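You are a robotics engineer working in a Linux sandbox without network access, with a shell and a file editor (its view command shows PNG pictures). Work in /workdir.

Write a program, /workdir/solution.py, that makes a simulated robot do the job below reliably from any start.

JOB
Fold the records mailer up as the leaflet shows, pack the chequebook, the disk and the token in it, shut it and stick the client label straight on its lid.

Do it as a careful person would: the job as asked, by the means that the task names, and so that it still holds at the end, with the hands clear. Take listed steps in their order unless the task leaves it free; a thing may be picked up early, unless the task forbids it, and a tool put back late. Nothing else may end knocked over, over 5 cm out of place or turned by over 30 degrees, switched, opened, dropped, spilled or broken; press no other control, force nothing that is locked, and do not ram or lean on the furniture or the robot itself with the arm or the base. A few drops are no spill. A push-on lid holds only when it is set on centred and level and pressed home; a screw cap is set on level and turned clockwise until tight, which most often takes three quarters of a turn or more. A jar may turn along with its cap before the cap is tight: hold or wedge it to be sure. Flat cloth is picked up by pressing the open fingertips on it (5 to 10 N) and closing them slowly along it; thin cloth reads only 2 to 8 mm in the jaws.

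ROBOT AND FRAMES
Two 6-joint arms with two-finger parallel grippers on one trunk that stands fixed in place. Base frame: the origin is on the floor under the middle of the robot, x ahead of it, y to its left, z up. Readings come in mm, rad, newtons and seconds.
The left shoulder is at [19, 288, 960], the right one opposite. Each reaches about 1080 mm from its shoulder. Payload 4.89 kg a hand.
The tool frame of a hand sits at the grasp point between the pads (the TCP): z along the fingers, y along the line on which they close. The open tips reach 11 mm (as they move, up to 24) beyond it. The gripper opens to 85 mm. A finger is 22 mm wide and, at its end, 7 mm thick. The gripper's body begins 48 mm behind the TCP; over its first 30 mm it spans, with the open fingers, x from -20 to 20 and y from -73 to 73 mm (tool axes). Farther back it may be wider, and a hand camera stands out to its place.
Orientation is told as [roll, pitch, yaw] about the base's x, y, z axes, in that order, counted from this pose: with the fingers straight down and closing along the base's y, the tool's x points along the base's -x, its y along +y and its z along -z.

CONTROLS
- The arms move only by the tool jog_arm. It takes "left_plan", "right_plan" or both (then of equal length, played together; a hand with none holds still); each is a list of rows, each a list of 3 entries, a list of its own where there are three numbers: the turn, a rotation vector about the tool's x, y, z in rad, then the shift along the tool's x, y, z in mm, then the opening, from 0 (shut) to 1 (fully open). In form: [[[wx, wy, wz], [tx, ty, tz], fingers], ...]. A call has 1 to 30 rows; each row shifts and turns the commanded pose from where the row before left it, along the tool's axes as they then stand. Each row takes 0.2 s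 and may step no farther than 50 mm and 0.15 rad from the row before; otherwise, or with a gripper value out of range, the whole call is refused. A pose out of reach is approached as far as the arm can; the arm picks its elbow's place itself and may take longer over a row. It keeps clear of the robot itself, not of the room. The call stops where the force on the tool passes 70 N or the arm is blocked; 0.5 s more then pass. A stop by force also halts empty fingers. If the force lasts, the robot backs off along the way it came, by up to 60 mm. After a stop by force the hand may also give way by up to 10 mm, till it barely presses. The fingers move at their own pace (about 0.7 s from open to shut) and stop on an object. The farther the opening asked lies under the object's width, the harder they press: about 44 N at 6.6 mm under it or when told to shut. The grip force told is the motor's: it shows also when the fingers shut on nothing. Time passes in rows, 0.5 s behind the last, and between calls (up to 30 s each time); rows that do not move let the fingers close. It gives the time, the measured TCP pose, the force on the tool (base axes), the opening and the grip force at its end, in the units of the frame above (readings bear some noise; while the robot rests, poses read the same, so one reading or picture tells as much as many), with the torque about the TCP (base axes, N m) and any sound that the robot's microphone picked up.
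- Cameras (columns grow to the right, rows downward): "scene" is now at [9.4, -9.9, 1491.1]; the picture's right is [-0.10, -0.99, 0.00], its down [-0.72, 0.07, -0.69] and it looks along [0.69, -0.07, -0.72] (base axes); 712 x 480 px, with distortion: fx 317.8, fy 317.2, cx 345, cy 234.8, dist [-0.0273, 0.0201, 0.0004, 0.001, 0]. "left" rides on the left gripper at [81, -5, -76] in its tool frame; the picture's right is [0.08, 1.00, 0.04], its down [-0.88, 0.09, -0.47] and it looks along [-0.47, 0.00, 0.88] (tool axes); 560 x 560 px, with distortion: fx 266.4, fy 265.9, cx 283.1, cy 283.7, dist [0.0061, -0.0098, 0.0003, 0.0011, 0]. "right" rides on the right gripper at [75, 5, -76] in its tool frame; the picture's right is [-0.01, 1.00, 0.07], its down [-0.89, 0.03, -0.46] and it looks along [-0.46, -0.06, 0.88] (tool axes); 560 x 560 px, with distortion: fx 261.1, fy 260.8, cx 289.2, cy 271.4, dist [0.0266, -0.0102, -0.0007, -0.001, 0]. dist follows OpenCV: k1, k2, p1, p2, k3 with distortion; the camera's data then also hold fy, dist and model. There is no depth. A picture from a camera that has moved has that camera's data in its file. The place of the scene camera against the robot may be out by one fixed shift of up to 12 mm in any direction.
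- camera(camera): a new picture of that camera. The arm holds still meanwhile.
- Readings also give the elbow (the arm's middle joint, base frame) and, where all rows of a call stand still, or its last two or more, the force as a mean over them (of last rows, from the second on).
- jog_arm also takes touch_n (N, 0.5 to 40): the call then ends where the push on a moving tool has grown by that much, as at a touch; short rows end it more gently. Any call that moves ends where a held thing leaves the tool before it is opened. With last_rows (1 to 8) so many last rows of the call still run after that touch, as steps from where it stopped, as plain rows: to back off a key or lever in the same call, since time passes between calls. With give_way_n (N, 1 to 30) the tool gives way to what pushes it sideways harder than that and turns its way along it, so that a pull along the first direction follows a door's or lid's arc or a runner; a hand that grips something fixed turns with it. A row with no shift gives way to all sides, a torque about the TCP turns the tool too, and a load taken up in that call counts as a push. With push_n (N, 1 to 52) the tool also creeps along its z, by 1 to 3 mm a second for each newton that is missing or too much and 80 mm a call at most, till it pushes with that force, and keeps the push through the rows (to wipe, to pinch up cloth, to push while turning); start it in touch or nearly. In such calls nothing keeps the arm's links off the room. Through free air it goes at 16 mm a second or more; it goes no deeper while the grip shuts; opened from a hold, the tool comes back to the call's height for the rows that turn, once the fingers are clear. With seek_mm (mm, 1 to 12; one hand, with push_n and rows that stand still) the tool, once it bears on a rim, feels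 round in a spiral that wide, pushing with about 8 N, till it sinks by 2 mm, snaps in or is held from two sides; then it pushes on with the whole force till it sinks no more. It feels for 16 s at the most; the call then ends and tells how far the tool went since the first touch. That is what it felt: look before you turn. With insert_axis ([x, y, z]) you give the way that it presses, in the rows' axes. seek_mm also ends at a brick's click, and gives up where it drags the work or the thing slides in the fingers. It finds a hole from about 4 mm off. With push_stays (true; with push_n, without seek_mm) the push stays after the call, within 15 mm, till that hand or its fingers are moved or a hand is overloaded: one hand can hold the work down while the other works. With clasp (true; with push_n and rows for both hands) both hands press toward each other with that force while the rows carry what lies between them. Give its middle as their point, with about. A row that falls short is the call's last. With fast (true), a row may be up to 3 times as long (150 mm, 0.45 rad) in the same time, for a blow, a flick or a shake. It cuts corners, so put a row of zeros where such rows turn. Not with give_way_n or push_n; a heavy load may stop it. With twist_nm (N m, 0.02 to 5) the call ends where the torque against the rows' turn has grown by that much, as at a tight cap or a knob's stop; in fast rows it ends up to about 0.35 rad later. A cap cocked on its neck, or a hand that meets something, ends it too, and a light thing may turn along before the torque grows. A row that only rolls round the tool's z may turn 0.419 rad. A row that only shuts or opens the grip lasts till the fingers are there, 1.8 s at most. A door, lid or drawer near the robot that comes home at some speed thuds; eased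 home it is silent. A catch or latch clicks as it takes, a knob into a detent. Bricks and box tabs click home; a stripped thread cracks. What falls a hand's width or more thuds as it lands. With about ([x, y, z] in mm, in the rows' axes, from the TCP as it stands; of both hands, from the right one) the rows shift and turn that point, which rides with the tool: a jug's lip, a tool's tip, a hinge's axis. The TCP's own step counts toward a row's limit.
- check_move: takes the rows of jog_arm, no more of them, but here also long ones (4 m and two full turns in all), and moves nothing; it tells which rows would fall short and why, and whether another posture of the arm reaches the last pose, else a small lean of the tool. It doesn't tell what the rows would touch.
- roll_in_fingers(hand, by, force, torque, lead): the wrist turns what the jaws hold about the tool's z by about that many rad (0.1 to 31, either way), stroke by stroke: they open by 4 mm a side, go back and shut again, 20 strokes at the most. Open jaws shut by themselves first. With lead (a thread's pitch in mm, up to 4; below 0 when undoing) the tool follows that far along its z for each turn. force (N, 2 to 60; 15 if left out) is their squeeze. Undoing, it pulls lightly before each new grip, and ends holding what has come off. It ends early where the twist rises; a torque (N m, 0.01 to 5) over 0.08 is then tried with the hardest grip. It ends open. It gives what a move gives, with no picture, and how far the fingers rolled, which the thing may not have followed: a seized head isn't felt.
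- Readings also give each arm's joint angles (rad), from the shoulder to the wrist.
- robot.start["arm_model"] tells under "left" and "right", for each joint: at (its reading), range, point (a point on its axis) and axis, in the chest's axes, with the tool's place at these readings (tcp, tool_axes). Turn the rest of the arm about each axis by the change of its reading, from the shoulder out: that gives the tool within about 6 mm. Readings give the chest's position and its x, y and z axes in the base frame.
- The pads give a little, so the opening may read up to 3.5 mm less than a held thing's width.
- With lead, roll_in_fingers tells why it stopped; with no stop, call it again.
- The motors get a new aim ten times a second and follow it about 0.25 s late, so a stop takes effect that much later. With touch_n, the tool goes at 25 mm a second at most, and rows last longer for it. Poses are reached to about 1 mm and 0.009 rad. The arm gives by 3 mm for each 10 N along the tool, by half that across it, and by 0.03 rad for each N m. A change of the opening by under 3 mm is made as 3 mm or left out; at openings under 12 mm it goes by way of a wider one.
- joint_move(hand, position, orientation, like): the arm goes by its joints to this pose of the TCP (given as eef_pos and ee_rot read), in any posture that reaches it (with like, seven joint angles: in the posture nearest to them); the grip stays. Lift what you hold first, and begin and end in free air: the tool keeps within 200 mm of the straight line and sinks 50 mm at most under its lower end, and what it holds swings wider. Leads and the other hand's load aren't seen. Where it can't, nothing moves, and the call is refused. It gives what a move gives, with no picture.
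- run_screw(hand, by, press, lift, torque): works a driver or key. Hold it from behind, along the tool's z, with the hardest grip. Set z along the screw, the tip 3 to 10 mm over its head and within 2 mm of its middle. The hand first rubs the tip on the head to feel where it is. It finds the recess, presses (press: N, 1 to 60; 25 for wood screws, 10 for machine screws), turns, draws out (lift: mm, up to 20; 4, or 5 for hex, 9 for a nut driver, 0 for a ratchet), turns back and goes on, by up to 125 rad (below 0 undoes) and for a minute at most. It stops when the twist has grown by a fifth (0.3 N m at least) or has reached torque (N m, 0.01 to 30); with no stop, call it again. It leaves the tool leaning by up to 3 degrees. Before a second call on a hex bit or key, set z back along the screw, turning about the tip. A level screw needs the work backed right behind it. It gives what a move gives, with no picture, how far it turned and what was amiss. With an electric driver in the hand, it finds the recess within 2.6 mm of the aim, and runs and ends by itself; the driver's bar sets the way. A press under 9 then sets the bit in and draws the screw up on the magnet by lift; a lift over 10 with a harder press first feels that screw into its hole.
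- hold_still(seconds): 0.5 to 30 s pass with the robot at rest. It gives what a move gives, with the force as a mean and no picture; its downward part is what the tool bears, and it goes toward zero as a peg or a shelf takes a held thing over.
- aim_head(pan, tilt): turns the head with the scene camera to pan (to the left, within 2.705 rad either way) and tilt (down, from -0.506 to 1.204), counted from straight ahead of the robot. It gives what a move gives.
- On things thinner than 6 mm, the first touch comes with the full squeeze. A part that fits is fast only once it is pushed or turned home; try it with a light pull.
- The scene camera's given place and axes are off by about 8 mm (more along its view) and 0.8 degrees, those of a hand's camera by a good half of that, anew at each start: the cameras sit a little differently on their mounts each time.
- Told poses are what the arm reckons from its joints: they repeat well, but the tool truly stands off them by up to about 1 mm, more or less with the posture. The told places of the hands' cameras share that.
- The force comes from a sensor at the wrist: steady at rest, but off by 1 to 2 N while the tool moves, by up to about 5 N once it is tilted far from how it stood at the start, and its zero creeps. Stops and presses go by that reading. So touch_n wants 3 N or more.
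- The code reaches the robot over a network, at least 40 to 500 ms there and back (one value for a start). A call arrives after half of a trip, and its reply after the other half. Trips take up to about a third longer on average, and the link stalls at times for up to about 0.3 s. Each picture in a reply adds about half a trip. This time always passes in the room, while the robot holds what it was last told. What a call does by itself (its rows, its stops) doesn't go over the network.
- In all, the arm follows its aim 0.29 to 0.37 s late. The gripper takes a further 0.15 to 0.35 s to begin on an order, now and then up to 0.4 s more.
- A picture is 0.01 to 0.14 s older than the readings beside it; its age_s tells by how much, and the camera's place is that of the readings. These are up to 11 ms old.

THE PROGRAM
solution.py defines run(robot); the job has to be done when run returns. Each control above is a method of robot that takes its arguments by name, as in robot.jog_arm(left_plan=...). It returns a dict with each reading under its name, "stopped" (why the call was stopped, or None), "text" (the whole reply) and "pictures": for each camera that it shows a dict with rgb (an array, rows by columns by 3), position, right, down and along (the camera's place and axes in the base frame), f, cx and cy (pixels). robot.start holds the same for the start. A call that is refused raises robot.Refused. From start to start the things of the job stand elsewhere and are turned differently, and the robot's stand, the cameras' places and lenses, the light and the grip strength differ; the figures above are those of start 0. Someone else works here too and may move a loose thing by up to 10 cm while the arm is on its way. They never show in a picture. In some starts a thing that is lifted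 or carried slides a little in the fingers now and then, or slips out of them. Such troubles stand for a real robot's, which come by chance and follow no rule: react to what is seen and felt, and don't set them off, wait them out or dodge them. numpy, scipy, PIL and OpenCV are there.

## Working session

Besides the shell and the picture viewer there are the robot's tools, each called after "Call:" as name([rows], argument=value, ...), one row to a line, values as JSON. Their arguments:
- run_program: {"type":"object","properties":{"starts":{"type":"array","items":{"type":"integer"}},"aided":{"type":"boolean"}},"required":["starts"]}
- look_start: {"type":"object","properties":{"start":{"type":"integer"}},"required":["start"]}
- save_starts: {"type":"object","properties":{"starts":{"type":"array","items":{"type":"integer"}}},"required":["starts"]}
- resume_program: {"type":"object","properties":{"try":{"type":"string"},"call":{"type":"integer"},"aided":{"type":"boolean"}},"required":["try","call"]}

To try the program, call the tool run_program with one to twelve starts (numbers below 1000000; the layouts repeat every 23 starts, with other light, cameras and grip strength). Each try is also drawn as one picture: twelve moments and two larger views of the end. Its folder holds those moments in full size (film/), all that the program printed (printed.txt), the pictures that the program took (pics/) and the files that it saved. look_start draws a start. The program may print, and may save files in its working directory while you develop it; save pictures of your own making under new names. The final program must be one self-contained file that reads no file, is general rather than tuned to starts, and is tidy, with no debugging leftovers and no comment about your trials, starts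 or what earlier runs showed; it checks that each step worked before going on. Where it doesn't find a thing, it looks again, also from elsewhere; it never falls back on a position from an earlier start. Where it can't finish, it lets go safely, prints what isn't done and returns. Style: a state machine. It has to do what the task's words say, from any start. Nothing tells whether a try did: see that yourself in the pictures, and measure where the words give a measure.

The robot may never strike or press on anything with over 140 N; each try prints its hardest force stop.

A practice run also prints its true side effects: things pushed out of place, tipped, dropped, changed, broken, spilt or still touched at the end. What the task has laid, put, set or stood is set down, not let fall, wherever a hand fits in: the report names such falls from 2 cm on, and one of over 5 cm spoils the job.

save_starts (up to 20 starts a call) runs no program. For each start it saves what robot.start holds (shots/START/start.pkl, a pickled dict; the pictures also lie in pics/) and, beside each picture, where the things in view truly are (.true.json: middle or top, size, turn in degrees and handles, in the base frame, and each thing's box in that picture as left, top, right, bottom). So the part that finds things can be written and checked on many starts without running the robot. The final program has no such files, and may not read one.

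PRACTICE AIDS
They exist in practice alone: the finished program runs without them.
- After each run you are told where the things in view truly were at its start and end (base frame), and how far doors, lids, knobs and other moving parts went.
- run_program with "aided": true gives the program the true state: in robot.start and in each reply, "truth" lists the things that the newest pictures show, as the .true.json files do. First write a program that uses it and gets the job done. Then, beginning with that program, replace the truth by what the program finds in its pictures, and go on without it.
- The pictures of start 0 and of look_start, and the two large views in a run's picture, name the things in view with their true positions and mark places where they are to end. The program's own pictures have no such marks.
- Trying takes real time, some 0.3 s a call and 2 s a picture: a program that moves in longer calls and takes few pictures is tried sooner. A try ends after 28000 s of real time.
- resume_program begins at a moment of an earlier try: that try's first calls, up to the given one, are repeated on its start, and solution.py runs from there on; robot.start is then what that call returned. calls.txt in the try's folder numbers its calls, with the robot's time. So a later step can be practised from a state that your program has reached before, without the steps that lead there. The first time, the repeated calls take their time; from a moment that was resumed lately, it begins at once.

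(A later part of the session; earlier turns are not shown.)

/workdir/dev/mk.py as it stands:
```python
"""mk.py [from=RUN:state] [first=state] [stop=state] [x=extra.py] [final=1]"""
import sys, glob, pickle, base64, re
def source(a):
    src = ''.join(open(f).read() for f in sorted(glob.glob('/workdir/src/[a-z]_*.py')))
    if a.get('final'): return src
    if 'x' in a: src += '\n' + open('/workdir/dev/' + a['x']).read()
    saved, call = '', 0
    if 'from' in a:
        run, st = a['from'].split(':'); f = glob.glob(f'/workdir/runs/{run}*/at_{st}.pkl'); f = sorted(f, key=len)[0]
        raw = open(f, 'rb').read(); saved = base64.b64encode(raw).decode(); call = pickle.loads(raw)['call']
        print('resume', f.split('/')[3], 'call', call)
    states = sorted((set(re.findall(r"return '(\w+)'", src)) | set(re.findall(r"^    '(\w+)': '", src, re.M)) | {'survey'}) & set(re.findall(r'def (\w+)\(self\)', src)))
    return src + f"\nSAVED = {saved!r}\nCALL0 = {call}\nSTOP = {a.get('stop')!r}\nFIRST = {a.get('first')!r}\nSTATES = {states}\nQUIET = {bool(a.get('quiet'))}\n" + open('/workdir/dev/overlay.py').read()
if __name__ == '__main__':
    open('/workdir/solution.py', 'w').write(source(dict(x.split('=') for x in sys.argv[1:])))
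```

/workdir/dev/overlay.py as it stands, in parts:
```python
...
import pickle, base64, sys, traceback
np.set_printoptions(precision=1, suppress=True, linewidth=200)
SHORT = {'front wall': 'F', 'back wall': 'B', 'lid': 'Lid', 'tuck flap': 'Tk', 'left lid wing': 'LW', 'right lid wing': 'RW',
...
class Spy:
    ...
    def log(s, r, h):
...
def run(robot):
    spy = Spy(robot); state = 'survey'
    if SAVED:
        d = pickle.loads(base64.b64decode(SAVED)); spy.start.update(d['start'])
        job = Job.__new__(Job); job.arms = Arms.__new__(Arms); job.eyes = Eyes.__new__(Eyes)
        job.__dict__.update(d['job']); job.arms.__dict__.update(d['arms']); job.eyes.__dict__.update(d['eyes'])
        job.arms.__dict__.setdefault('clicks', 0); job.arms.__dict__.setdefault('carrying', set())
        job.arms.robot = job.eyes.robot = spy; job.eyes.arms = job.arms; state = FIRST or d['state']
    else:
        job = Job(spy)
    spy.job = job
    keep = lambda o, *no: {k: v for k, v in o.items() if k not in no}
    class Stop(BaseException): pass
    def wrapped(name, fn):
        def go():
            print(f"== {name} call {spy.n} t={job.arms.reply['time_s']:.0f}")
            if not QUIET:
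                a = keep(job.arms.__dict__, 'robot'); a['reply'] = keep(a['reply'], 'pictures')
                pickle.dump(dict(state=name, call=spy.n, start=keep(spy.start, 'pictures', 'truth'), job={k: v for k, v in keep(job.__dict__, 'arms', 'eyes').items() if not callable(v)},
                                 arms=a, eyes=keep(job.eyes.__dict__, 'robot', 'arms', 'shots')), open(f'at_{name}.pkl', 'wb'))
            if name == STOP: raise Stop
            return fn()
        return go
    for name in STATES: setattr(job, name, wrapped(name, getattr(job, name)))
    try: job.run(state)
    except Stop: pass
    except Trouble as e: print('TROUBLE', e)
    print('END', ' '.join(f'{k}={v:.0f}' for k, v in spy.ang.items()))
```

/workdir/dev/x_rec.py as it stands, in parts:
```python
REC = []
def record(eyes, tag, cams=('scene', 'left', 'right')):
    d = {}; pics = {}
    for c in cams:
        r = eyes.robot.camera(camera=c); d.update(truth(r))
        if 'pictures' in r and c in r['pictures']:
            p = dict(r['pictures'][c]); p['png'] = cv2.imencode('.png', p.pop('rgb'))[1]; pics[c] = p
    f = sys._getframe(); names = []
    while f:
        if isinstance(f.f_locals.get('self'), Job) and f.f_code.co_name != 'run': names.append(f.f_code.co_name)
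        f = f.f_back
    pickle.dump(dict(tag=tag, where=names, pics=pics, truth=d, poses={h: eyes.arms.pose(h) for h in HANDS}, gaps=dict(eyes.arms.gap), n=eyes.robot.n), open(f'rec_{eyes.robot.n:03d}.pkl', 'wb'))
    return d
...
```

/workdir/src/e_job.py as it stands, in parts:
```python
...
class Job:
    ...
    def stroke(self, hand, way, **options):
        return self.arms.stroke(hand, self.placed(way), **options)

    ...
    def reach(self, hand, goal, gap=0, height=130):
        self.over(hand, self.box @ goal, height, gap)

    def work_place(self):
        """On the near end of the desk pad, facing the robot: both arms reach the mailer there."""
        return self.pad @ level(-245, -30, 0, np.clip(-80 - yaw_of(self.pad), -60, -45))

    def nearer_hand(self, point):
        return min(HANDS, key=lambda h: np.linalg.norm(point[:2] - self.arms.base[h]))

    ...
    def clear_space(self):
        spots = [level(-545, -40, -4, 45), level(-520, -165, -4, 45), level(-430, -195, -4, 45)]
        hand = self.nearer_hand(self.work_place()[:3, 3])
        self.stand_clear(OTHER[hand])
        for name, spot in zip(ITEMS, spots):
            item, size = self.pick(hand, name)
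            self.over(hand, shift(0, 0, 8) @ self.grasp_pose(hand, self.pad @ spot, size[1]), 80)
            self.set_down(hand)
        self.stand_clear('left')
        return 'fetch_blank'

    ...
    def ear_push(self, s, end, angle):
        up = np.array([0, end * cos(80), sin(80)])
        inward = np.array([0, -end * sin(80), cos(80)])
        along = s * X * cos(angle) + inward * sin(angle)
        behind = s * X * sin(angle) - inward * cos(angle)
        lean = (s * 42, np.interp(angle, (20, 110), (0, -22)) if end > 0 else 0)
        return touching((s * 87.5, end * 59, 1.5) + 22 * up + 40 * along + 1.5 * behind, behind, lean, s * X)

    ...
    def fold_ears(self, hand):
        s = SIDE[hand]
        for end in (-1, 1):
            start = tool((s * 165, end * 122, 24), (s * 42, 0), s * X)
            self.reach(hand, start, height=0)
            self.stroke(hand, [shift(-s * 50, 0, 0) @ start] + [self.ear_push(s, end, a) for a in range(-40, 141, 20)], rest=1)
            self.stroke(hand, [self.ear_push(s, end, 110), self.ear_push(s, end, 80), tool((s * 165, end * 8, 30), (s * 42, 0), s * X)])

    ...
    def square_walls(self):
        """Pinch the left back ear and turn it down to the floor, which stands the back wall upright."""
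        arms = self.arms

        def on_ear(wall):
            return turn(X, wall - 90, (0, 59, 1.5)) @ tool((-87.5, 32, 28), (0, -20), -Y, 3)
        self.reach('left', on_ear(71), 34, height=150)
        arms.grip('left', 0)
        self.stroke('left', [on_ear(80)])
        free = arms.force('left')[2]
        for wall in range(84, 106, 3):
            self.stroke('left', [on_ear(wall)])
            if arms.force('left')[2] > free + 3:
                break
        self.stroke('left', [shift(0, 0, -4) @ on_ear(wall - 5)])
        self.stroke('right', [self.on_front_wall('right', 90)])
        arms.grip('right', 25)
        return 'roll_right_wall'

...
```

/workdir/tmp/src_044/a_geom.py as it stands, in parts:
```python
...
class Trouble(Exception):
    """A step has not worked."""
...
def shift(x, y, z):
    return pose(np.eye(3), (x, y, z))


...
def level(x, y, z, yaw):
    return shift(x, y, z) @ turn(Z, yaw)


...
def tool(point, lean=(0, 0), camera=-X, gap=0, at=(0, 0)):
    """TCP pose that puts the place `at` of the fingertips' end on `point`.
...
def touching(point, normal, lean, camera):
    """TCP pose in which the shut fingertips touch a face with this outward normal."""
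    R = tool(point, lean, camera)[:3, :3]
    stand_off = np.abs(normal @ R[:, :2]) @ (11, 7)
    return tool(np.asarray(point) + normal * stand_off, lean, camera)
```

```bash
cd /workdir; cat > tmp/ed.py <<'E'
s=open('src/e_job.py').read()
def rep(a,b):
    global s
    assert s.count(a)==1,(a,s.count(a)); s=s.replace(a,b)
rep("""        lean = (s * 42, np.interp(angle, (20, 110), (0, -22)) if end > 0 else 0)
        return touching((s * 87.5, end * 59, 1.5) + 22 * up + 40 * along""","""        lean = (s * 42, np.interp(angle, (20, 110), (0, -22)) if end > 0 else np.interp(angle, (110, 160), (0, 12)))
        height = np.interp(angle, (80, 140), (22, 33))
        return touching((s * 87.5, end * 59, 1.5) + height * up + 40 * along""")
rep("for a in range(-40, 141, 20)], rest=1)","for a in range(-40, 161, 20)], rest=1)")
rep("[self.ear_push(s, end, 110), self.ear_push(s, end, 80), tool((s * 165, end * 8, 30), (s * 42, 0), s * X)]","[self.ear_push(s, end, a) for a in (135, 110, 80)] + [tool((s * 165, end * 8, 30), (s * 42, 0), s * X)]")
rep("""        self.reach('left', on_ear(71), 34, height=150)
""","""        self.reach('left', shift(-2, 0, 55) @ on_ear(73), 38, height=150)
        if self.stroke('left', [shift(-2, 0, 0) @ on_ear(73)], step=5, touch_n=8):
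            raise Trouble('the fingers did not get round the ear')
""")
rep("""        spots = [level(-545, -40, -4, 45), level(-520, -165, -4, 45), level(-430, -195, -4, 45)]
        hand = self.nearer_hand(self.work_place()[:3, 3])
""","""        hand = self.nearer_hand(self.work_place()[:3, 3])
        spots = [level(*xy, -4, 45) for xy in ((-545, -40), (-520, -165), (-430, -195), (-555, 75))]
        spots = [T for T in spots if np.linalg.norm((self.pad @ T)[:2, 3] - self.arms.base[hand]) > 295]
""")
open('src/e_job.py','w').write(s)
s=open('dev/overlay.py').read()
rep("np.set_printoptions","""LOG = open('log.txt', 'w'); TAIL = []; say = print
def print(*a, **k):
    say(*a, **k, file=LOG, flush=True); TAIL.append(' '.join(map(str, a)))
np.set_printoptions""")
rep("    print('END', ' '.join(f'{k}={v:.0f}' for k, v in spy.ang.items()))","    print('END', ' '.join(f'{k}={v:.0f}' for k, v in spy.ang.items()))\n    say([l for l in TAIL if l.startswith('==')][-1], *[l[:150] for l in TAIL if l.startswith(('TROUBLE', 'Not done'))], sep='\\n')")
open('dev/overlay.py','w').write(s)
s=open('dev/x_rec.py').read()
rep("cams=('scene', 'left', 'right')","cams=('left', 'right', 'scene')")
open('dev/x_rec.py','w').write(s)
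E
python3 tmp/ed.py; X=x_rec.py python3 dev/dry.py | grep -v "^near press_tabs"; python3 dev/mk.py x=x_rec.py; ls runs/045_start1/*.pkl | wc -l
```

```text
33
```

Call:
run_program(starts=[1,2,3,5,22], aided=true)

```text
start 1: the program ran to its end; ended at 316 s after 189 calls; force stops 0; side effects: records left back ear is still touched; records right side is still touched; records right inner is still touched; picture: runs/046_start1/film.png
truly, at the start (base frame, mm): records mailer middle [809.0, -531.0, 746.0], turned -46.0 degrees; chequebook middle [828.0, -116.0, 752.0], turned -53.0 degrees; records mailer inside top [811.0, -528.0, 747.0], turned -46.0 degrees; disk middle [632.0, -71.0, 751.0], turned -55.0 degrees; token middle [723.0, -212.0, 752.0], turned 56.0 degrees; client label middle [1049.0, -563.0, 815.0], turned -48.0 degrees; records mailer left front ear middle [663.0, -513.0, 746.0], turned to -0.0 degrees (shut 90.0, open 0.0); records mailer left inner wall middle [669.0, -386.0, 746.0], turned to -0.0 degrees (shut 90.0, open 0.0); records mailer left wall top middle [695.0, -413.0, 746.0], turned to -0.0 degrees (shut 90.0, open 0.0); records mailer left outer wall middle [721.0, -440.0, 746.0], turned to -0.0 degrees (shut 90.0, open 0.0)
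truly, at the end (base frame, mm): records mailer middle [668.0, -247.0, 750.0], turned -93.0 degrees; chequebook middle [458.0, -31.0, 748.0], turned -3.0 degrees; records mailer inside top [672.0, -247.0, 751.0], turned -93.0 degrees; disk middle [380.0, -133.0, 748.0], turned -3.0 degrees; token middle [421.0, -221.0, 748.0], turned -3.0 degrees; client label middle [1049.0, -563.0, 815.0], turned -48.0 degrees; records mailer right inner wall middle [668.0, -327.0, 790.0], turned to 119.2 degrees (shut 90.0, open 0.0); records mailer right outer wall middle [667.0, -338.0, 785.0], turned to 90.0 degrees (shut 90.0, open 0.0); records mailer left back ear middle [715.0, -162.0, 785.0], turned to 89.7 degrees (shut 90.0, open 0.0); records mailer right wall top middle [670.0, -335.0, 821.0], turned to 51.1 degrees (shut 90.0, open 0.0); records mailer right front ear middle [630.0, -333.0, 789.0], turned to 89.5 degrees (shut 90.0, open 0.0); records mailer right back ear middle [707.0, -337.0, 785.0], turned to 89.5 degrees (shut 90.0, open 0.0); records mailer left outer wall middle [675.0, -129.0, 771.0], turned to 37.4 degrees (shut 90.0, open 0.0); records mailer left front ear middle [638.0, -154.0, 789.0], turned to 80.1 degrees (shut 90.0, open 0.0); records mailer left wall top middle [679.0, -99.0, 794.0], turned to 1.2 degrees (shut 90.0, open 0.0); records mailer left inner wall middle [682.0, -70.0, 818.0], turned to 1.3 degrees (shut 90.0, open 0.0)
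truly, parts that move: records mailer left front ear turns from 90 (shut) to 0 (open) degrees: -0 at the start, -77.5 to 156.4 on the way, 80.1 at the end; records mailer left inner wall turns from 90 (shut) to 0 (open) degrees: -0 at the start, -0 to 6.6 on the way, 1.3 at the end; records mailer left wall top turns from 90 (shut) to 0 (open) degrees: -0 at the start, -0.7 to 7.3 on the way, 1.2 at the end; records mailer left outer wall turns from 90 (shut) to 0 (open) degrees: -0 at the start, -10 to 87.8 on the way, 37.4 at the end; records mailer left back ear turns from 90 (shut) to 0 (open) degrees: 0 at the start, -72.7 to 147.3 on the way, 89.7 at the end; records mailer front wall turns from 90 (shut) to 0 (open) degrees: 0 at the start, 0 to 161.4 on the way, 85 at the end; records mailer back wall turns from 90 (shut) to 0 (open) degrees: -0 at the start, -0.5 to 160.5 on the way, 70.5 at the end; records mailer left lid wing turns from 90 (shut) to 0 (open) degrees: 0 at the start, 0 to 0.2 on the way, 0.2 at the end
== roll_right_wall call 172 t=275
TROUBLE the right inner wall does not come down

start 2: the program ran to its end; ended at 668 s after 376 calls; force stops 0; side effects: records label is still touched; picture: runs/046_start2/film.png
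truly, at the start (base frame, mm): records mailer middle [800.0, -291.0, 740.0], turned -44.0 degrees; chequebook middle [730.0, -24.0, 746.0], turned 120.0 degrees; records mailer inside top [802.0, -288.0, 741.0], turned -44.0 degrees; disk middle [613.0, -78.0, 746.0], turned -136.0 degrees; token middle [705.0, 85.0, 746.0], turned 134.0 degrees; client label middle [1079.0, -345.0, 809.0], turned -40.0 degrees; records mailer left front ear middle [654.0, -277.0, 740.0], turned to -0.0 degrees (shut 90.0, open 0.0); records mailer front wall middle [734.0, -357.0, 740.0], turned to 0.0 degrees (shut 90.0, open 0.0); records mailer left inner wall middle [656.0, -151.0, 740.0], turned to -0.0 degrees (shut 90.0, open 0.0); records mailer left wall top middle [683.0, -177.0, 740.0], turned to -0.0 degrees (shut 90.0, open 0.0); records mailer left outer wall middle [710.0, -203.0, 740.0], turned to 0.0 degrees (shut 90.0, open 0.0); records mailer right front ear middle [817.0, -436.0, 740.0], turned to -0.0 degrees (shut 90.0, open 0.0); records mailer left lid wing middle [854.0, -84.0, 740.0], turned to 0.0 degrees (shut 90.0, open 0.0); records mailer left back ear middle [782.0, -145.0, 740.0], turned to 0.0 degrees (shut 90.0, open 0.0)
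truly, at the end (base frame, mm): client label middle [664.0, -104.0, 856.0], turned -85.0 degrees; records mailer lid middle [653.0, -87.0, 809.0], turned to 89.3 degrees (shut 90.0, open 0.0); records mailer right wall top middle [661.0, -174.0, 810.0], turned to 79.0 degrees (shut 90.0, open 0.0); records mailer tuck flap middle [597.0, -92.0, 777.0], turned to 90.3 degrees (shut 90.0, open 0.0); records mailer front wall middle [594.0, -92.0, 774.0], turned to 89.3 degrees (shut 90.0, open 0.0); records mailer right inner wall middle [661.0, -171.0, 776.0], turned to 100.3 degrees (shut 90.0, open 0.0); records mailer left wall top middle [645.0, 0.0, 809.0], turned to 94.6 degrees (shut 90.0, open 0.0); records mailer right outer wall middle [661.0, -178.0, 775.0], turned to 89.7 degrees (shut 90.0, open 0.0); records mailer left lid wing middle [646.0, -7.0, 783.0], turned to 88.3 degrees (shut 90.0, open 0.0); records mailer back wall middle [711.0, -82.0, 775.0], turned to 91.1 degrees (shut 90.0, open 0.0); records mailer left inner wall middle [646.0, -3.0, 774.0], turned to 85.6 degrees (shut 90.0, open 0.0); records mailer left outer wall middle [645.0, 4.0, 775.0], turned to 89.7 degrees (shut 90.0, open 0.0); blue desk pad middle [862.0, -223.0, 736.0], turned -40.0 degrees
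truly, parts that move: records mailer left front ear turns from 90 (shut) to 0 (open) degrees: -0 at the start, -76.3 to 159.1 on the way, 89.5 at the end; records mailer front wall turns from 90 (shut) to 0 (open) degrees: 0 at the start, 0 to 161.4 on the way, 89.3 at the end; records mailer left inner wall turns from 90 (shut) to 0 (open) degrees: -0 at the start, -0 to 108.7 on the way, 85.6 at the end; records mailer left wall top turns from 90 (shut) to 0 (open) degrees: -0 at the start, -0 to 98.8 on the way, 94.6 at the end; records mailer left outer wall turns from 90 (shut) to 0 (open) degrees: 0 at the start, -9.7 to 90.4 on the way, 89.7 at the end; records mailer right front ear turns from 90 (shut) to 0 (open) degrees: -0 at the start, -76.3 to 157.4 on the way, 89.5 at the end; records mailer left lid wing turns from 90 (shut) to 0 (open) degrees: 0 at the start, 0 to 162 on the way, 88.3 at the end; records mailer left back ear turns from 90 (shut) to 0 (open) degrees: 0 at the start, -44.1 to 150.9 on the way, 89.5 at the end
== stick_label call 369 t=661
TROUBLE not seen records mailer

start 3: the program ran to its end; ended at 254 s after 167 calls; force stops 0; side effects: records front is still touched; records left back ear is still touched; picture: runs/046_start3/film.png
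truly, at the start (base frame, mm): records mailer middle [806.0, -287.0, 750.0], turned -48.0 degrees; chequebook middle [573.0, -12.0, 756.0], turned -35.0 degrees; records mailer inside top [809.0, -285.0, 751.0], turned -48.0 degrees; disk middle [827.0, 7.0, 757.0], turned -19.0 degrees; token middle [719.0, 108.0, 756.0], turned -41.0 degrees; client label middle [1079.0, -349.0, 819.0], turned -42.0 degrees; records mailer left front ear middle [661.0, -264.0, 750.0], turned to -0.0 degrees (shut 90.0, open 0.0); records mailer front wall middle [736.0, -349.0, 750.0], turned to 0.0 degrees (shut 90.0, open 0.0); records mailer left inner wall middle [672.0, -137.0, 750.0], turned to -0.0 degrees (shut 90.0, open 0.0); records mailer right front ear middle [812.0, -434.0, 750.0], turned to -0.0 degrees (shut 90.0, open 0.0); records mailer left wall top middle [697.0, -165.0, 750.0], turned to -0.0 degrees (shut 90.0, open 0.0); records mailer left outer wall middle [722.0, -194.0, 750.0], turned to 0.0 degrees (shut 90.0, open 0.0); records mailer left back ear middle [799.0, -141.0, 750.0], turned to 0.0 degrees (shut 90.0, open 0.0); records mailer left lid wing middle [874.0, -85.0, 750.0], turned to 0.0 degrees (shut 90.0, open 0.0); records mailer right outer wall middle [889.0, -381.0, 750.0], turned to 0.0 degrees (shut 90.0, open 0.0)
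truly, at the end (base frame, mm): records mailer middle [661.0, -64.0, 750.0], turned -87.0 degrees; chequebook middle [436.0, 119.0, 752.0], turned 3.0 degrees; records mailer inside top [665.0, -64.0, 751.0], turned -87.0 degrees; disk middle [370.0, 8.0, 753.0], turned 3.0 degrees; token middle [418.0, -74.0, 752.0], turned 3.0 degrees; client label middle [1079.0, -349.0, 819.0], turned -42.0 degrees; records mailer right front ear middle [627.0, -157.0, 787.0], turned to 82.8 degrees (shut 90.0, open 0.0); records mailer left back ear middle [706.0, 32.0, 791.0], turned to 77.6 degrees (shut 90.0, open 0.0); records mailer front wall middle [596.0, -68.0, 784.0], turned to 79.7 degrees (shut 90.0, open 0.0); records mailer left outer wall middle [655.0, 52.0, 773.0], turned to 42.3 degrees (shut 90.0, open 0.0); records mailer left wall top middle [653.0, 80.0, 799.0], turned to 1.3 degrees (shut 90.0, open 0.0); records mailer left lid wing middle [783.0, 48.0, 855.0], turned to 0.3 degrees (shut 90.0, open 0.0); records mailer left front ear middle [617.0, 23.0, 787.0], turned to 84.9 degrees (shut 90.0, open 0.0); records mailer right outer wall middle [668.0, -182.0, 772.0], turned to 38.6 degrees (shut 90.0, open 0.0); records mailer left inner wall middle [652.0, 107.0, 825.0], turned to 1.3 degrees (shut 90.0, open 0.0); records mailer back wall middle [735.0, -60.0, 781.0], turned to 64.3 degrees (shut 90.0, open 0.0)
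truly, parts that move: records mailer left front ear turns from 90 (shut) to 0 (open) degrees: -0 at the start, -78.8 to 164.8 on the way, 84.9 at the end; records mailer front wall turns from 90 (shut) to 0 (open) degrees: 0 at the start, 0 to 161.6 on the way, 79.7 at the end; records mailer left inner wall turns from 90 (shut) to 0 (open) degrees: -0 at the start, -0 to 9.4 on the way, 1.3 at the end; records mailer right front ear turns from 90 (shut) to 0 (open) degrees: -0 at the start, -78.8 to 160.9 on the way, 82.8 at the end; records mailer left wall top turns from 90 (shut) to 0 (open) degrees: -0 at the start, -0 to 10.7 on the way, 1.3 at the end; records mailer left outer wall turns from 90 (shut) to 0 (open) degrees: 0 at the start, -9.8 to 91.2 on the way, 42.3 at the end; records mailer left back ear turns from 90 (shut) to 0 (open) degrees: 0 at the start, -76.1 to 151.8 on the way, 77.6 at the end; records mailer left lid wing turns from 90 (shut) to 0 (open) degrees: 0 at the start, 0 to 0.6 on the way, 0.3 at the end
== square_walls call 162 t=248
TROUBLE the fingers did not get round the ear

start 5: the program ran to its end; ended at 268 s after 164 calls; force stops 0; side effects: records front is still touched; picture: runs/046_start5/film.png
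truly, at the start (base frame, mm): records mailer middle [746.0, -462.0, 731.0], turned -50.0 degrees; chequebook middle [686.0, -57.0, 737.0], turned -5.0 degrees; records mailer inside top [749.0, -460.0, 732.0], turned -50.0 degrees; disk middle [545.0, -119.0, 736.0], turned 176.0 degrees; token middle [785.0, -151.0, 737.0], turned 27.0 degrees; client label middle [1008.0, -566.0, 800.0], turned -50.0 degrees; records mailer left front ear middle [602.0, -434.0, 731.0], turned to -0.0 degrees (shut 90.0, open 0.0); records mailer left inner wall middle [617.0, -309.0, 731.0], turned to -0.0 degrees (shut 90.0, open 0.0); records mailer left wall top middle [641.0, -337.0, 731.0], turned to -0.0 degrees (shut 90.0, open 0.0); records mailer left outer wall middle [665.0, -366.0, 731.0], turned to -0.0 degrees (shut 90.0, open 0.0); records mailer front wall middle [675.0, -522.0, 731.0], turned to 0.0 degrees (shut 90.0, open 0.0); records mailer left back ear middle [743.0, -316.0, 731.0], turned to 0.0 degrees (shut 90.0, open 0.0); records mailer left lid wing middle [820.0, -262.0, 731.0], turned to 0.0 degrees (shut 90.0, open 0.0); records mailer right front ear middle [749.0, -609.0, 731.0], turned to -0.0 degrees (shut 90.0, open 0.0)
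truly, at the end (base frame, mm): records mailer middle [635.0, -223.0, 731.0], turned -95.0 degrees; chequebook middle [435.0, -14.0, 733.0], turned -5.0 degrees; records mailer inside top [639.0, -223.0, 733.0], turned -95.0 degrees; disk middle [357.0, -113.0, 733.0], turned 175.0 degrees; token middle [392.0, -202.0, 733.0], turned -5.0 degrees; client label middle [1008.0, -566.0, 800.0], turned -50.0 degrees; records mailer right front ear middle [588.0, -311.0, 768.0], turned to 81.6 degrees (shut 90.0, open 0.0); records mailer left back ear middle [693.0, -136.0, 773.0], turned to 82.6 degrees (shut 90.0, open 0.0); records mailer front wall middle [570.0, -218.0, 765.0], turned to 79.3 degrees (shut 90.0, open 0.0); records mailer left outer wall middle [644.0, -107.0, 755.0], turned to 43.0 degrees (shut 90.0, open 0.0); records mailer left wall top middle [646.0, -79.0, 781.0], turned to 1.3 degrees (shut 90.0, open 0.0); records mailer right outer wall middle [625.0, -340.0, 753.0], turned to 38.5 degrees (shut 90.0, open 0.0); records mailer left lid wing middle [775.0, -128.0, 833.0], turned to -1.3 degrees (shut 90.0, open 0.0); records mailer left front ear middle [603.0, -131.0, 769.0], turned to 87.5 degrees (shut 90.0, open 0.0); records mailer back wall middle [710.0, -229.0, 762.0], turned to 62.4 degrees (shut 90.0, open 0.0); records mailer left inner wall middle [648.0, -53.0, 807.0], turned to 1.3 degrees (shut 90.0, open 0.0)
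truly, parts that move: records mailer left front ear turns from 90 (shut) to 0 (open) degrees: -0 at the start, -75.6 to 169.1 on the way, 87.5 at the end; records mailer left inner wall turns from 90 (shut) to 0 (open) degrees: -0 at the start, -0 to 9.8 on the way, 1.3 at the end; records mailer left wall top turns from 90 (shut) to 0 (open) degrees: -0 at the start, -0 to 11 on the way, 1.3 at the end; records mailer left outer wall turns from 90 (shut) to 0 (open) degrees: -0 at the start, -10.2 to 92.4 on the way, 43 at the end; records mailer front wall turns from 90 (shut) to 0 (open) degrees: 0 at the start, 0 to 161.2 on the way, 79.3 at the end; records mailer left back ear turns from 90 (shut) to 0 (open) degrees: 0 at the start, -68.3 to 155.8 on the way, 82.6 at the end; records mailer left lid wing turns from 90 (shut) to 0 (open) degrees: 0 at the start, -1.3 to 0.2 on the way, -1.3 at the end; records mailer right front ear turns from 90 (shut) to 0 (open) degrees: -0 at the start, -75.6 to 159 on the way, 81.6 at the end
== square_walls call 159 t=263
TROUBLE the fingers did not get round the ear

start 22: the program ran to its end; ended at 340 s after 231 calls; force stops 0; side effects: records left front ear is still touched; records left inner is still touched; records front is still touched; picture: runs/046_start22/film.png
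truly, at the start (base frame, mm): records mailer middle [826.0, -272.0, 735.0], turned -1.0 degrees; chequebook middle [483.0, -172.0, 741.0], turned 61.0 degrees; records mailer inside top [826.0, -268.0, 736.0], turned -1.0 degrees; disk middle [523.0, -37.0, 742.0], turned 0.0 degrees; token middle [627.0, -10.0, 741.0], turned 77.0 degrees; client label middle [1079.0, -157.0, 804.0], turned -4.0 degrees; records mailer left inner wall middle [625.0, -270.0, 735.0], turned to -0.0 degrees (shut 90.0, open 0.0); records mailer left front ear middle [711.0, -363.0, 735.0], turned to -0.0 degrees (shut 90.0, open 0.0); records mailer left wall top middle [663.0, -271.0, 735.0], turned to -0.0 degrees (shut 90.0, open 0.0); records mailer left lid wing middle [723.0, -86.0, 735.0], turned to 0.0 degrees (shut 90.0, open 0.0); records mailer left outer wall middle [701.0, -271.0, 735.0], turned to 0.0 degrees (shut 90.0, open 0.0); mailer leaflet middle [848.0, 191.0, 862.0], turned -8.0 degrees; records mailer tuck flap middle [829.0, 1.0, 735.0], turned to -0.0 degrees (shut 90.0, open 0.0); records mailer left back ear middle [713.0, -179.0, 735.0], turned to 0.0 degrees (shut 90.0, open 0.0); records mailer front wall middle [825.0, -365.0, 735.0], turned to 0.0 degrees (shut 90.0, open 0.0); records mailer lid middle [828.0, -87.0, 735.0], turned to -0.0 degrees (shut 90.0, open 0.0)
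truly, at the end (base frame, mm): records mailer middle [586.0, -199.0, 735.0], turned -64.0 degrees; chequebook middle [284.0, -184.0, 737.0], turned 41.0 degrees; disk middle [389.0, -347.0, 738.0], turned 41.0 degrees; token middle [283.0, -68.0, 737.0], turned 42.0 degrees; client label middle [1080.0, -157.0, 804.0], turned -4.0 degrees; records mailer left front ear middle [518.0, -134.0, 768.0], turned to 86.8 degrees (shut 90.0, open 0.0); records mailer left inner wall middle [530.0, -83.0, 756.0], turned to 142.8 degrees (shut 90.0, open 0.0); records mailer left outer wall middle [532.0, -87.0, 743.0], turned to 13.7 degrees (shut 90.0, open 0.0); records mailer left wall top middle [516.0, -55.0, 753.0], turned to 22.8 degrees (shut 90.0, open 0.0); records mailer front wall middle [533.0, -225.0, 769.0], turned to 90.2 degrees (shut 90.0, open 0.0); records mailer back wall middle [640.0, -173.0, 770.0], turned to 88.0 degrees (shut 90.0, open 0.0); records mailer left lid wing middle [610.0, -70.0, 859.0], turned to 0.6 degrees (shut 90.0, open 0.0); records mailer lid middle [657.0, -165.0, 859.0], turned to -15.2 degrees (shut 90.0, open 0.0); records mailer right wall top middle [625.0, -278.0, 804.0], turned to 81.7 degrees (shut 90.0, open 0.0); records mailer right inner wall middle [623.0, -275.0, 771.0], turned to 97.6 degrees (shut 90.0, open 0.0); records mailer tuck flap middle [681.0, -153.0, 943.0], turned to -1.1 degrees (shut 90.0, open 0.0)
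truly, parts that move: records mailer left inner wall turns from 90 (shut) to 0 (open) degrees: -0 at the start, -0 to 143.2 on the way, 142.8 at the end; records mailer left front ear turns from 90 (shut) to 0 (open) degrees: -0 at the start, -77.6 to 159.4 on the way, 86.8 at the end; records mailer left wall top turns from 90 (shut) to 0 (open) degrees: -0 at the start, -0.6 to 29.7 on the way, 22.8 at the end; records mailer left lid wing turns from 90 (shut) to 0 (open) degrees: 0 at the start, 0 to 0.6 on the way, 0.6 at the end; records mailer left outer wall turns from 90 (shut) to 0 (open) degrees: 0 at the start, -8.9 to 88.7 on the way, 13.7 at the end; records mailer tuck flap turns from 90 (shut) to 0 (open) degrees: -0 at the start, -1.2 to 1.5 on the way, -1.1 at the end; records mailer left back ear turns from 90 (shut) to 0 (open) degrees: 0 at the start, -74.8 to 146.7 on the way, 83.4 at the end; records mailer front wall turns from 90 (shut) to 0 (open) degrees: 0 at the start, 0 to 161.3 on the way, 90.2 at the end
== lock_left_wall call 209 t=308
TROUBLE the tabs of the left wall have not clicked home
```

```bash
cd /workdir; cat > dev/lg.sh <<'E'
#!/bin/bash
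# lg.sh run start from to
sed -n "/== $3/,/== $4/p" /workdir/runs/$1_start$2/log.txt | sed -E 's/(left|right) hand\): the //; s/\.0 / /' | cut -c1-${5:-130}
E
chmod +x dev/lg.sh; dev/lg.sh 046 3 raise_left zzz | tail -22; dev/lg.sh 046 5 square zzz;  dev/lg.sh 046 1 square zzz | head -24; dev/lg.sh 046 22 square lock_left
```

```text
137 stand_by:2 L -261,-90,189 F-1,0,1 g24.8 
138 stand_by:2 L -259,-87,190 F-1,0,1 g24.8 
142 raise_sid:5 R 35,-62,30 F-2,-1,-1 g30.1 M(-10,1,1 y-1 t0) 
146 raise_sid:6 R 35,-62,30 F-1,-1,-1 g2.8 M(-11,0,1 y0 t1) F=85 
147 raise_sid:7 R 35,-63,29 F-1,-1,7 g2.8 M(-11,0,1 y0 t0) F=80 
148 fold_ears:4 L -165,-122,23 F-2,0,3 g0 
149 fold_ears:5 L -52,-44,37 F-3,2,2 g0 M(-10,0,1 y0 t1) LFe=165 LBe=-33 
150 fold_ears:6 L -165,-7,30 F-3,0,3 g0 M(-11,0,1 y0 t1) LFe=85 
151 fold_ears:4 L -166,122,23 F-3,1,3 g0 
152 fold_ears:5 L -53,44,38 F-2,0,5 g0 M(-10,0,0 y0 t0) B=64 LFe=88 LBe=152 RO=39 
153 fold_ears:6 L -165,8,30 F-3,0,3 g0 M(-11,0,0 y0 t0) LFe=68 LBe=78 
154 raise_sid:9 R 39,-64,34 F-2,-2,2 g2.8 M(-10,0,11 y0 t7) LO=-10 
155 raise_sid:11 L -255,-1,9 F-2,0,3 g0 M(-10,0,12 y0 t8) LO=-1 
159 raise_sid:12 L -222,-0,20 F-3,1,3 g0 LO=3 LT=1 
160 raise_sid:13 R 35,-64,29 F0,-1,10 g2.8 M(-11,0,0 y0 t0) LO=13 LT=7 LI=6 
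161 raise_sid:15 L -83,0,125 F-4,0,4 g0 LFe=95 LBe=93 LO=91 LT=11 LI=9 
162 raise_sid:16 L -241,-0,71 F-2,0,3 g0 LFe=85 LO=42 LT=1 LI=1 
== square_walls call 162 t=248
163 square_wa:6 L -88,40,92 F0,0,1 g38.1 LBe=78 
167 square_wa:7 L -89,40,72 F0,0,2 g38.1 M(-11,-1,0 y0 t0) force on the tool changed 
TROUBLE the fingers did not get round the ear
END B=64 Lid=-16 F=80 Tk=-1 LBe=78 RBe=79 LFe=85 RFe=83 LO=42 RO=39 RT=1 RI=1 LT=1 LI=1
== square_walls call 159 t=263
160 square_wa:6 L -89,41,91 F0,0,0 g38.2 LBe=83 
164 square_wa:7 L -89,42,73 F1,-1,0 g38.2 force on the tool changed 
TROUBLE the fingers did not get round the ear
END B=62 Lid=-17 F=79 Tk=1 LBe=83 RBe=80 LFe=88 RFe=82 LO=43 RO=38 RT=1 RI=1 LW=-1 LT=1 LI=1
== square_walls call 160 t=259
161 square_wa:6 L -90,43,90 F0,0,-1 g38 LBe=76 LO=40 
162 square_wa:6 L -90,41,91 F1,0,-1 g38 
166 square_wa:7 L -90,41,36 F0,0,-1 g38 
167 square_wa:9 L -88,39,35 F4,-1,-2 g2.9 M(-1,0,0 y1 t0) LBe=89 
168 square_wa:10 L -87,37,32 F4,-2,0 g2.9 M(-1,0,0 y0 t0) B=71 
169 square_wa:13 L -88,34,31 F1,-7,8 g2.9 B=75 
170 square_wa:16 L -88,36,32 F2,-5,10 g2.9 B=70 
171 square_wa:17 R 35,-59,29 F-3,0,14 g2.9 M(0,0,0 y0 t0) F=90 LFe=85 RFe=86 LO=37 
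172 square_wa:18 R 35,-59,30 F0,0,0 g24.8 M(0,1,0 y1 t0) F=85 LFe=80 RFe=82 
== roll_right_wall call 172 t=275
173 roll_over:4 R 265,-1,17 F0,-1,-1 g16 M(1,2,0 y1 t0) 
174 roll_over:4 R 266,-0,23 F0,-1,-1 g16 
178 roll_over:9 R 112,-0,103 F1,-1,-1 g79.9 M(0,2,1 y1 t1) RFe=90 RBe=91 RO=90 RT=8 RI=7 
179 roll_over:10 R 65,-1,50 F2,-2,2 g80.5 M(-1,1,0 y1 t0) RFe=106 RBe=103 RO=92 RT=57 RI=34 
180 roll_over:17 R 80,0,32 F-17,-5,18 g27.2 M(2,1,0 y1 t0) RFe=90 RBe=90 RO=90 RT=36 RI=119 
181 roll_over:17 R 82,0,32 F-13,-4,19 g23.9 M(2,2,0 y1 t0) RT=39 RI=120 
182 free_tabs:8 R 81,0,33 F-4,-3,20 g23.9 M(1,2,0 y0 t0) RI=119 
183 free_tabs:9 R 84,1,32 F-5,-3,17 g18 M(1,3,0 y0 t0) RT=47 
184 free_tabs:8 R 86,1,32 F0,0,18 g12.1 M(0,3,1 y0 t1) RT=51 RI=124 
185 free_tabs:9 R 83,2,35 F-8,0,23 g18.7 M(1,3,1 y0 t1) RT=45 RI=120 
186 free_tabs:8 R 86,2,35 F1,2,22 g12.1 M(0,4,2 y0 t1) RT=52 RI=123 
187 free_tabs:9 R 83,3,35 F-5,4,24 g17.3 M(0,4,2 y0 t2) RT=49 RI=118 
188 free_tabs:8 R 86,3,34 F-1,4,19 g11.5 M(0,4,4 y0 t3) RT=52 RI=124 
== square_walls call 160 t=232
161 square_wa:6 L -89,40,91 F0,0,0 g38 LBe=75 LO=40 
165 square_wa:7 L -90,41,36 F0,0,0 g38 
166 square_wa:9 L -89,39,35 F4,-1,0 g2.8 M(0,0,0 y1 t0) B=66 LBe=89 
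167 square_wa:10 L -88,36,32 F0,0,0 g2.8 M(0,1,0 y1 t0) B=72 
168 square_wa:13 L -88,35,31 F0,0,0 g3.2 B=77 
169 square_wa:13 L -88,33,30 F1,0,0 g2.8 B=79 
170 square_wa:13 L -88,31,29 F-1,0,0 g2.8 B=82 
171 square_wa:13 L -88,30,27 F0,-1,0 g2.8 B=85 RO=40 
172 square_wa:13 L -87,29,25 F-1,0,0 g2.8 B=88 RBe=84 
173 square_wa:13 L -87,28,24 F1,-1,0 g2.8 B=91 RBe=87 
174 square_wa:13 L -87,26,25 F0,0,7 g2.8 M(0,1,2 y1 t2) 
175 square_wa:16 L -87,28,24 F-1,-2,6 g2.8 M(0,1,0 y1 t0) RBe=86 
176 square_wa:17 R 35,-58,30 F1,-2,15 g3.2 F=90 B=90 LFe=86 RFe=86 LO=39 
177 square_wa:18 R 36,-58,30 F1,-1,0 g24.8 M(1,2,0 y1 t0) F=86 LFe=82 RFe=81 
== roll_right_wall call 177 t=250
178 roll_over:4 R 264,-5,11 F3,-1,0 g16 
179 roll_over:4 R 265,0,23 F3,-1,-1 g16 
183 roll_over:9 R 112,-0,103 F3,-1,0 g80 RFe=90 RO=90 RT=9 RI=8 
184 roll_over:10 R 64,0,50 F4,0,2 g80.4 M(0,1,0 y1 t0) F=82 RT=69 RI=22 
185 roll_over:17 R 84,0,27 F-5,-1,7 g18.4 M(0,1,0 y0 t0) RT=80 RI=88 
186 roll_over:17 R 84,0,27 F-5,-1,8 g18 
187 free_tabs:8 R 86,0,27 F1,-3,4 g12.8 LBe=90 RT=61 RI=119 
188 free_tabs:9 R 86,0,23 F0,0,0 g13.2 RT=75 RI=104 
== lock_right_wall call 188 t=274
189 lock_righ:1 L -87,29,24 F-1,0,0 g3.2 M(0,1,0 y1 t0) 
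190 lock_righ:2 L -87,28,24 F-1,-1,0 g24.8 LBe=85 
191 press_tab:6 L 9,-61,107 F1,-3,0 g0 M(0,1,0 y0 t0) F=84 
192 press_tab:7 L 87,-46,87 F1,-3,0 g0 M(2,4,0 y-1 t0) B=83 LBe=75 LO=12  the left forearm leant on something, up to 16 N
193 press_tab:8 L 87,-46,78 F1,-3,1 g0 LO=5 RT=78 RI=102 force on the tool changed 
194 press_tab:10 L 87,-46,76 F-1,-3,18 g0 F=87 B=87 Tk=-1 RT=81 RI=98  heard: click, click
195 press_tab:11 R 88,-1,24 F2,1,-2 g10.4 M(1,3,0 y-1 t0) 
196 press_tab:16 R 88,1,26 F3,0,0 g9.6 RT=83 
197 press_tab:17 L 87,-46,101 F1,-2,-1 g0 M(0,3,0 y-1 t0) 
198 press_tab:18 L 11,-60,106 F1,-3,-1 g0 M(0,2,0 y0 t0) LO=20 
== roll_left_wall call 198 t=291
202 roll_over:4 L -265,-1,22 F2,-2,0 g16 M(1,0,0 y0 t0) LI=38 
206 roll_over:9 L -113,-1,104 F0,-1,0 g80.4 M(0,-1,0 y0 t0) LBe=77 LO=25 LT=23 LI=58 
207 roll_over:10 L -64,-0,50 F1,-2,1 g80.4 M(1,0,0 y0 t0) F=88 LFe=84 LBe=84 LO=14 LT=30 LI=137 
208 roll_over:17 L -86,-1,24 F1,0,0 g14 M(0,-1,0 y0 t0) LFe=86 LBe=86 LT=23 LI=143 
209 roll_over:17 L -86,-1,24 F0,0,1 g14 
== lock_left_wall call 209 t=308
```

```bash
cd /workdir; dev/lg.sh 046 2 roll_right zzz 120 | grep -v "stand_\|pick:" | cut -d' ' -f2- 
```

```text
roll_right_wall call 172 t=313
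roll_over:4 R 264,0,22 F1,1,-2 g16.1 M(-2,0,0 y-1 t0) 
roll_over:9 R 112,-0,103 F1,-1,-2 g80.3 M(-3,-1,0 y-1 t0) RFe=90 RBe=90 RO=90 RT=7 RI=6 
roll_over:10 R 64,0,50 F1,0,0 g80.3 M(-3,-2,0 y-2 t0) RFe=102 RBe=99 RO=92 RT=52 RI=38 
roll_over:17 R 83,1,28 F-7,1,7 g18.3 M(0,-2,1 y-1 t1) RFe=90 RBe=90 RO=90 RT=47 RI=121 
roll_over:17 R 83,1,28 F-7,2,7 g18 RT=48 
free_tabs:8 R 86,2,29 F-1,5,5 g12.1 M(-1,-1,3 y-1 t2) RT=53 RI=123 
free_tabs:9 R 83,2,29 F-7,5,8 g17.7 M(-1,-1,2 y-1 t2) RT=51 RI=118 
free_tabs:8 R 87,2,29 F-1,6,6 g10.8 M(0,-1,5 y-1 t3) RT=55 RI=123 
free_tabs:9 R 84,2,29 F-6,4,9 g16.7 M(-1,-1,5 y-1 t5) RT=53 RI=118 
free_tabs:8 R 87,3,28 F-2,4,4 g9.9 M(-1,-1,8 y-1 t6) RT=56 RI=123 
free_tabs:9 R 84,2,28 F-2,3,7 g13.6 M(-1,-1,7 y-2 t7) RT=52 
lock_right_wall call 186 t=349
lock_righ:1 L -87,36,30 F1,-1,0 g2.8 
lock_righ:2 L -88,36,32 F-1,0,0 g24.8 M(0,-4,4 y0 t4) LBe=79 RT=54 RI=122 
press_tab:6 L 10,-60,106 F-2,1,0 g0 M(-1,-4,4 y0 t4) F=83 B=81 
press_tab:7 L 89,-46,86 F-2,1,0 g0 M(-1,-4,3 y0 t3) RT=56 
press_tab:8 L 88,-46,81 F-2,1,0 g0 M(-1,-2,1 y0 t1) force on the tool changed 
press_tab:10 L 88,-46,77 F-1,0,19 g0 M(-1,-2,0 y0 t0) RT=63 RI=112 
press_tab:11 R 87,-0,25 F-4,-2,-2 g9.6 RT=66 RI=114 
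press_tab:10 L 88,-46,77 F-1,0,35 g0 B=82 RT=68 RI=112 
press_tab:11 R 86,0,26 F-1,0,-1 g13.6 RT=73 RI=106 
press_tab:10 L 88,-46,76 F0,0,39 g0 RT=76 RI=103 
press_tab:11 R 87,-0,25 F-2,-1,0 g9.6 RT=79 RI=101 
press_tab:10 L 88,-46,76 F0,0,43 g0 
press_tab:11 R 86,0,24 F0,-1,-1 g13.6 B=86 RT=80 RI=99  heard: click, click
press_tab:16 R 87,0,24 F-4,1,-1 g9.3 
press_tab:17 L 87,-45,91 F-2,1,0 g0 M(1,-1,0 y0 t0) F=85 
press_tab:18 L 10,-60,106 F-2,1,0 g0 M(0,0,0 y0 t0) 
roll_left_wall call 202 t=379
roll_over:4 L -264,-0,23 F-1,1,1 g16.1 M(1,0,0 y0 t0) LO=33 
roll_over:9 L -111,-0,104 F-3,1,0 g80 LFe=90 LBe=90 LO=90 LT=8 LI=7 
roll_over:10 L -63,-1,50 F-1,0,2 g80 F=86 LT=76 LI=13 
roll_over:17 L -81,-0,28 F4,-1,6 g23.6 M(-1,0,1 y0 t0) LT=99 LI=62 
roll_over:17 L -81,-0,28 F3,0,5 g23.2 
free_tabs:8 L -81,-0,28 F-7,0,4 g17.7 M(2,0,0 y0 t0) LO=89 LT=80 LI=90 
free_tabs:9 L -83,-0,29 F1,-2,9 g16.7 M(1,0,0 y0 t0) LT=78 LI=92 
free_tabs:8 L -87,-0,29 F-1,3,5 g10.5 M(2,0,3 y0 t2) LT=71 LI=109 
free_tabs:9 L -85,-1,24 F-1,0,1 g13.9 M(1,0,0 y0 t0) LT=78 LI=102 
lock_left_wall call 217 t=410
lock_left:1 R 88,0,25 F0,0,-1 g25.1 
press_tab:6 R -10,-60,106 F1,-1,-3 g0 
press_tab:7 R -88,-45,86 F1,-1,-3 g0 
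press_tab:8 R -88,-45,78 F1,-1,-2 g0 F=88 B=88 LT=82 LI=98 force on the tool changed heard: click, click
press_tab:10 R -88,-45,75 F-1,-1,27 g0 LT=84 LI=96 
press_tab:11 L -87,0,26 F0,0,0 g9.9 LT=86 LI=94 
press_tab:16 L -87,0,25 F0,-1,1 g9.6 LT=88 LI=92 
press_tab:17 R -87,-45,100 F1,-1,-3 g0 M(0,0,0 y0 t0) 
press_tab:18 R -11,-60,106 F1,-1,-3 g0 
lock_left:3 L -87,1,26 F-1,0,0 g24.8 
fold_wings call 228 t=435
fold_wing:10 R 99,101,221 F1,0,-2 g60.8 Tk=-1 
fold_wing:11 R 59,88,172 F1,1,-1 g60.8 
fold_wing:12 R 55,87,168 F0,1,-1 g2.8 M(1,0,0 y0 t0) 
fold_wing:13 L -168,96,128 F-1,0,0 g0 
fold_wing:14 L -39,57,139 F-2,-1,1 g0 M(2,0,0 y0 t0) LW=162 
fold_wing:15 L -155,41,144 F0,0,0 g0 M(2,-1,0 y0 t0) LW=85 
fold_wing:16 R 57,87,169 F0,1,-2 g30.1 
fold_wing:17 R 96,101,217 F0,1,-2 g30.1 
fold_wing:10 L -100,102,220 F-1,0,0 g60.1 M(0,0,0 y0 t0) 
fold_wing:11 L -59,88,171 F-1,1,0 g60.1 
fold_wing:12 L -56,87,167 F-1,1,0 g2.8 
fold_wing:13 R 169,97,129 F1,0,-3 g0 
fold_wing:14 R 40,58,140 F2,-2,-2 g0 M(0,-1,1 y0 t1) RW=162 
fold_wing:15 R 155,42,144 F0,0,-2 g0 M(0,0,0 y0 t0) RW=85 
fold_wing:16 L -56,87,168 F-1,0,0 g30.1 
fold_wing:17 L -97,101,217 F-1,0,0 g30.1 
fold_tuck_flap call 270 t=500
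hold_wall:3 L -87,-14,82 F-2,0,1 g0 
hold_wall:4 L -87,-14,75 F-2,-1,23 g0 
fold_tuck:7 R 33,116,270 F0,0,-1 g70.1 
fold_tuck:8 R 18,104,229 F0,1,-1 g70.1 
fold_tuck:9 R 15,102,222 F0,0,-1 g2.8 
fold_tuck:10 R 16,112,151 F5,-1,2 g2.8 B=87 Lid=-50 Tk=128 LO=90 
fold_tuck:11 R 15,80,205 F3,-2,-1 g3.1 B=90 Lid=-28 Tk=71 RT=79 
fold_tuck:12 R 16,79,205 F1,-2,-2 g40 Lid=-24 Tk=67 
fold_tuck:13 R 36,40,246 F1,-2,-2 g40 
pack call 285 t=528
pack:6 R -1,5,13 F0,-1,-1 g51.5 
set_down:1 R -1,5,7 F0,-1,0 g51.5 force on the tool changed
set_down:3 R -1,5,9 F0,0,-1 g61.1 
pack:8 R -1,5,101 F0,-1,-1 g61.1 
pack:6 R -1,5,29 F0,-1,-1 g54.2 
pack:6 R -0,4,28 F0,0,-1 g54.2 
set_down:1 R -0,4,22 F0,-1,0 g54.2 force on the tool changed
set_down:3 R -0,3,24 F0,-1,0 g63.2 
pack:8 R 0,4,101 F0,-1,-1 g62.9 
pack:6 R -0,4,42 F0,0,-1 g41.9 
set_down:1 R -0,4,38 F0,-1,1 g41.9 force on the tool changed
set_down:3 R -0,4,39 F0,-1,0 g51.5 
pack:8 R -0,4,101 F0,0,0 g51.5 
shut_lid call 336 t=597
shut_lid:15 R -0,135,220 F0,0,0 g51.5 
hold_wall:3 L -94,-28,82 F-3,1,0 g0 
hold_wall:4 L -93,-28,74 F-2,-1,25 g0 
shut_lid:17 R 1,8,146 F1,-1,2 g51.5 Lid=24 Tk=112 LT=90 LI=91 
shut_lid:17 R -0,-15,100 F0,-2,6 g58.9 Lid=56 Tk=115 LW=88 RW=88 LT=95 LI=86 
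shut_lid:18 R 0,-23,83 F1,-4,5 g62.3 Lid=70 Tk=106 
shut_lid:19 R 0,-35,79 F0,-1,4 g85.2 Lid=77 Tk=100 
shut_lid:20 R -0,-36,74 F1,0,5 g85.2 Lid=88 Tk=91 
shut_lid:21 R 0,-42,93 F0,0,0 g0 
shut_lid:21 R 0,-43,94 F0,-1,0 g0 
shut_lid:22 R 0,-42,72 F0,0,2 g0 
fetch_label call 359 t=646
fetch_lab:8 R 342,354,70 F1,-2,-2 g30.1 
fetch_lab:10 R 315,382,70 F2,-3,-3 g30.1 
fetch_lab:11 R 313,384,78 F1,-1,10 g0.3 
fetch_lab:12 R 315,383,129 F2,-3,-3 g0.3 
stick_label call 369 t=661
stick_lab:5 R 19,-14,134 F2,-3,-1 g0.3 
not seen records mailer
B=90 Lid=88 F=88 Tk=91 LBe=90 RBe=90 LFe=90 RFe=90 LO=90 RO=90 RT=79 RI=100 LT=95 LI=86 LW=88 RW=88
```

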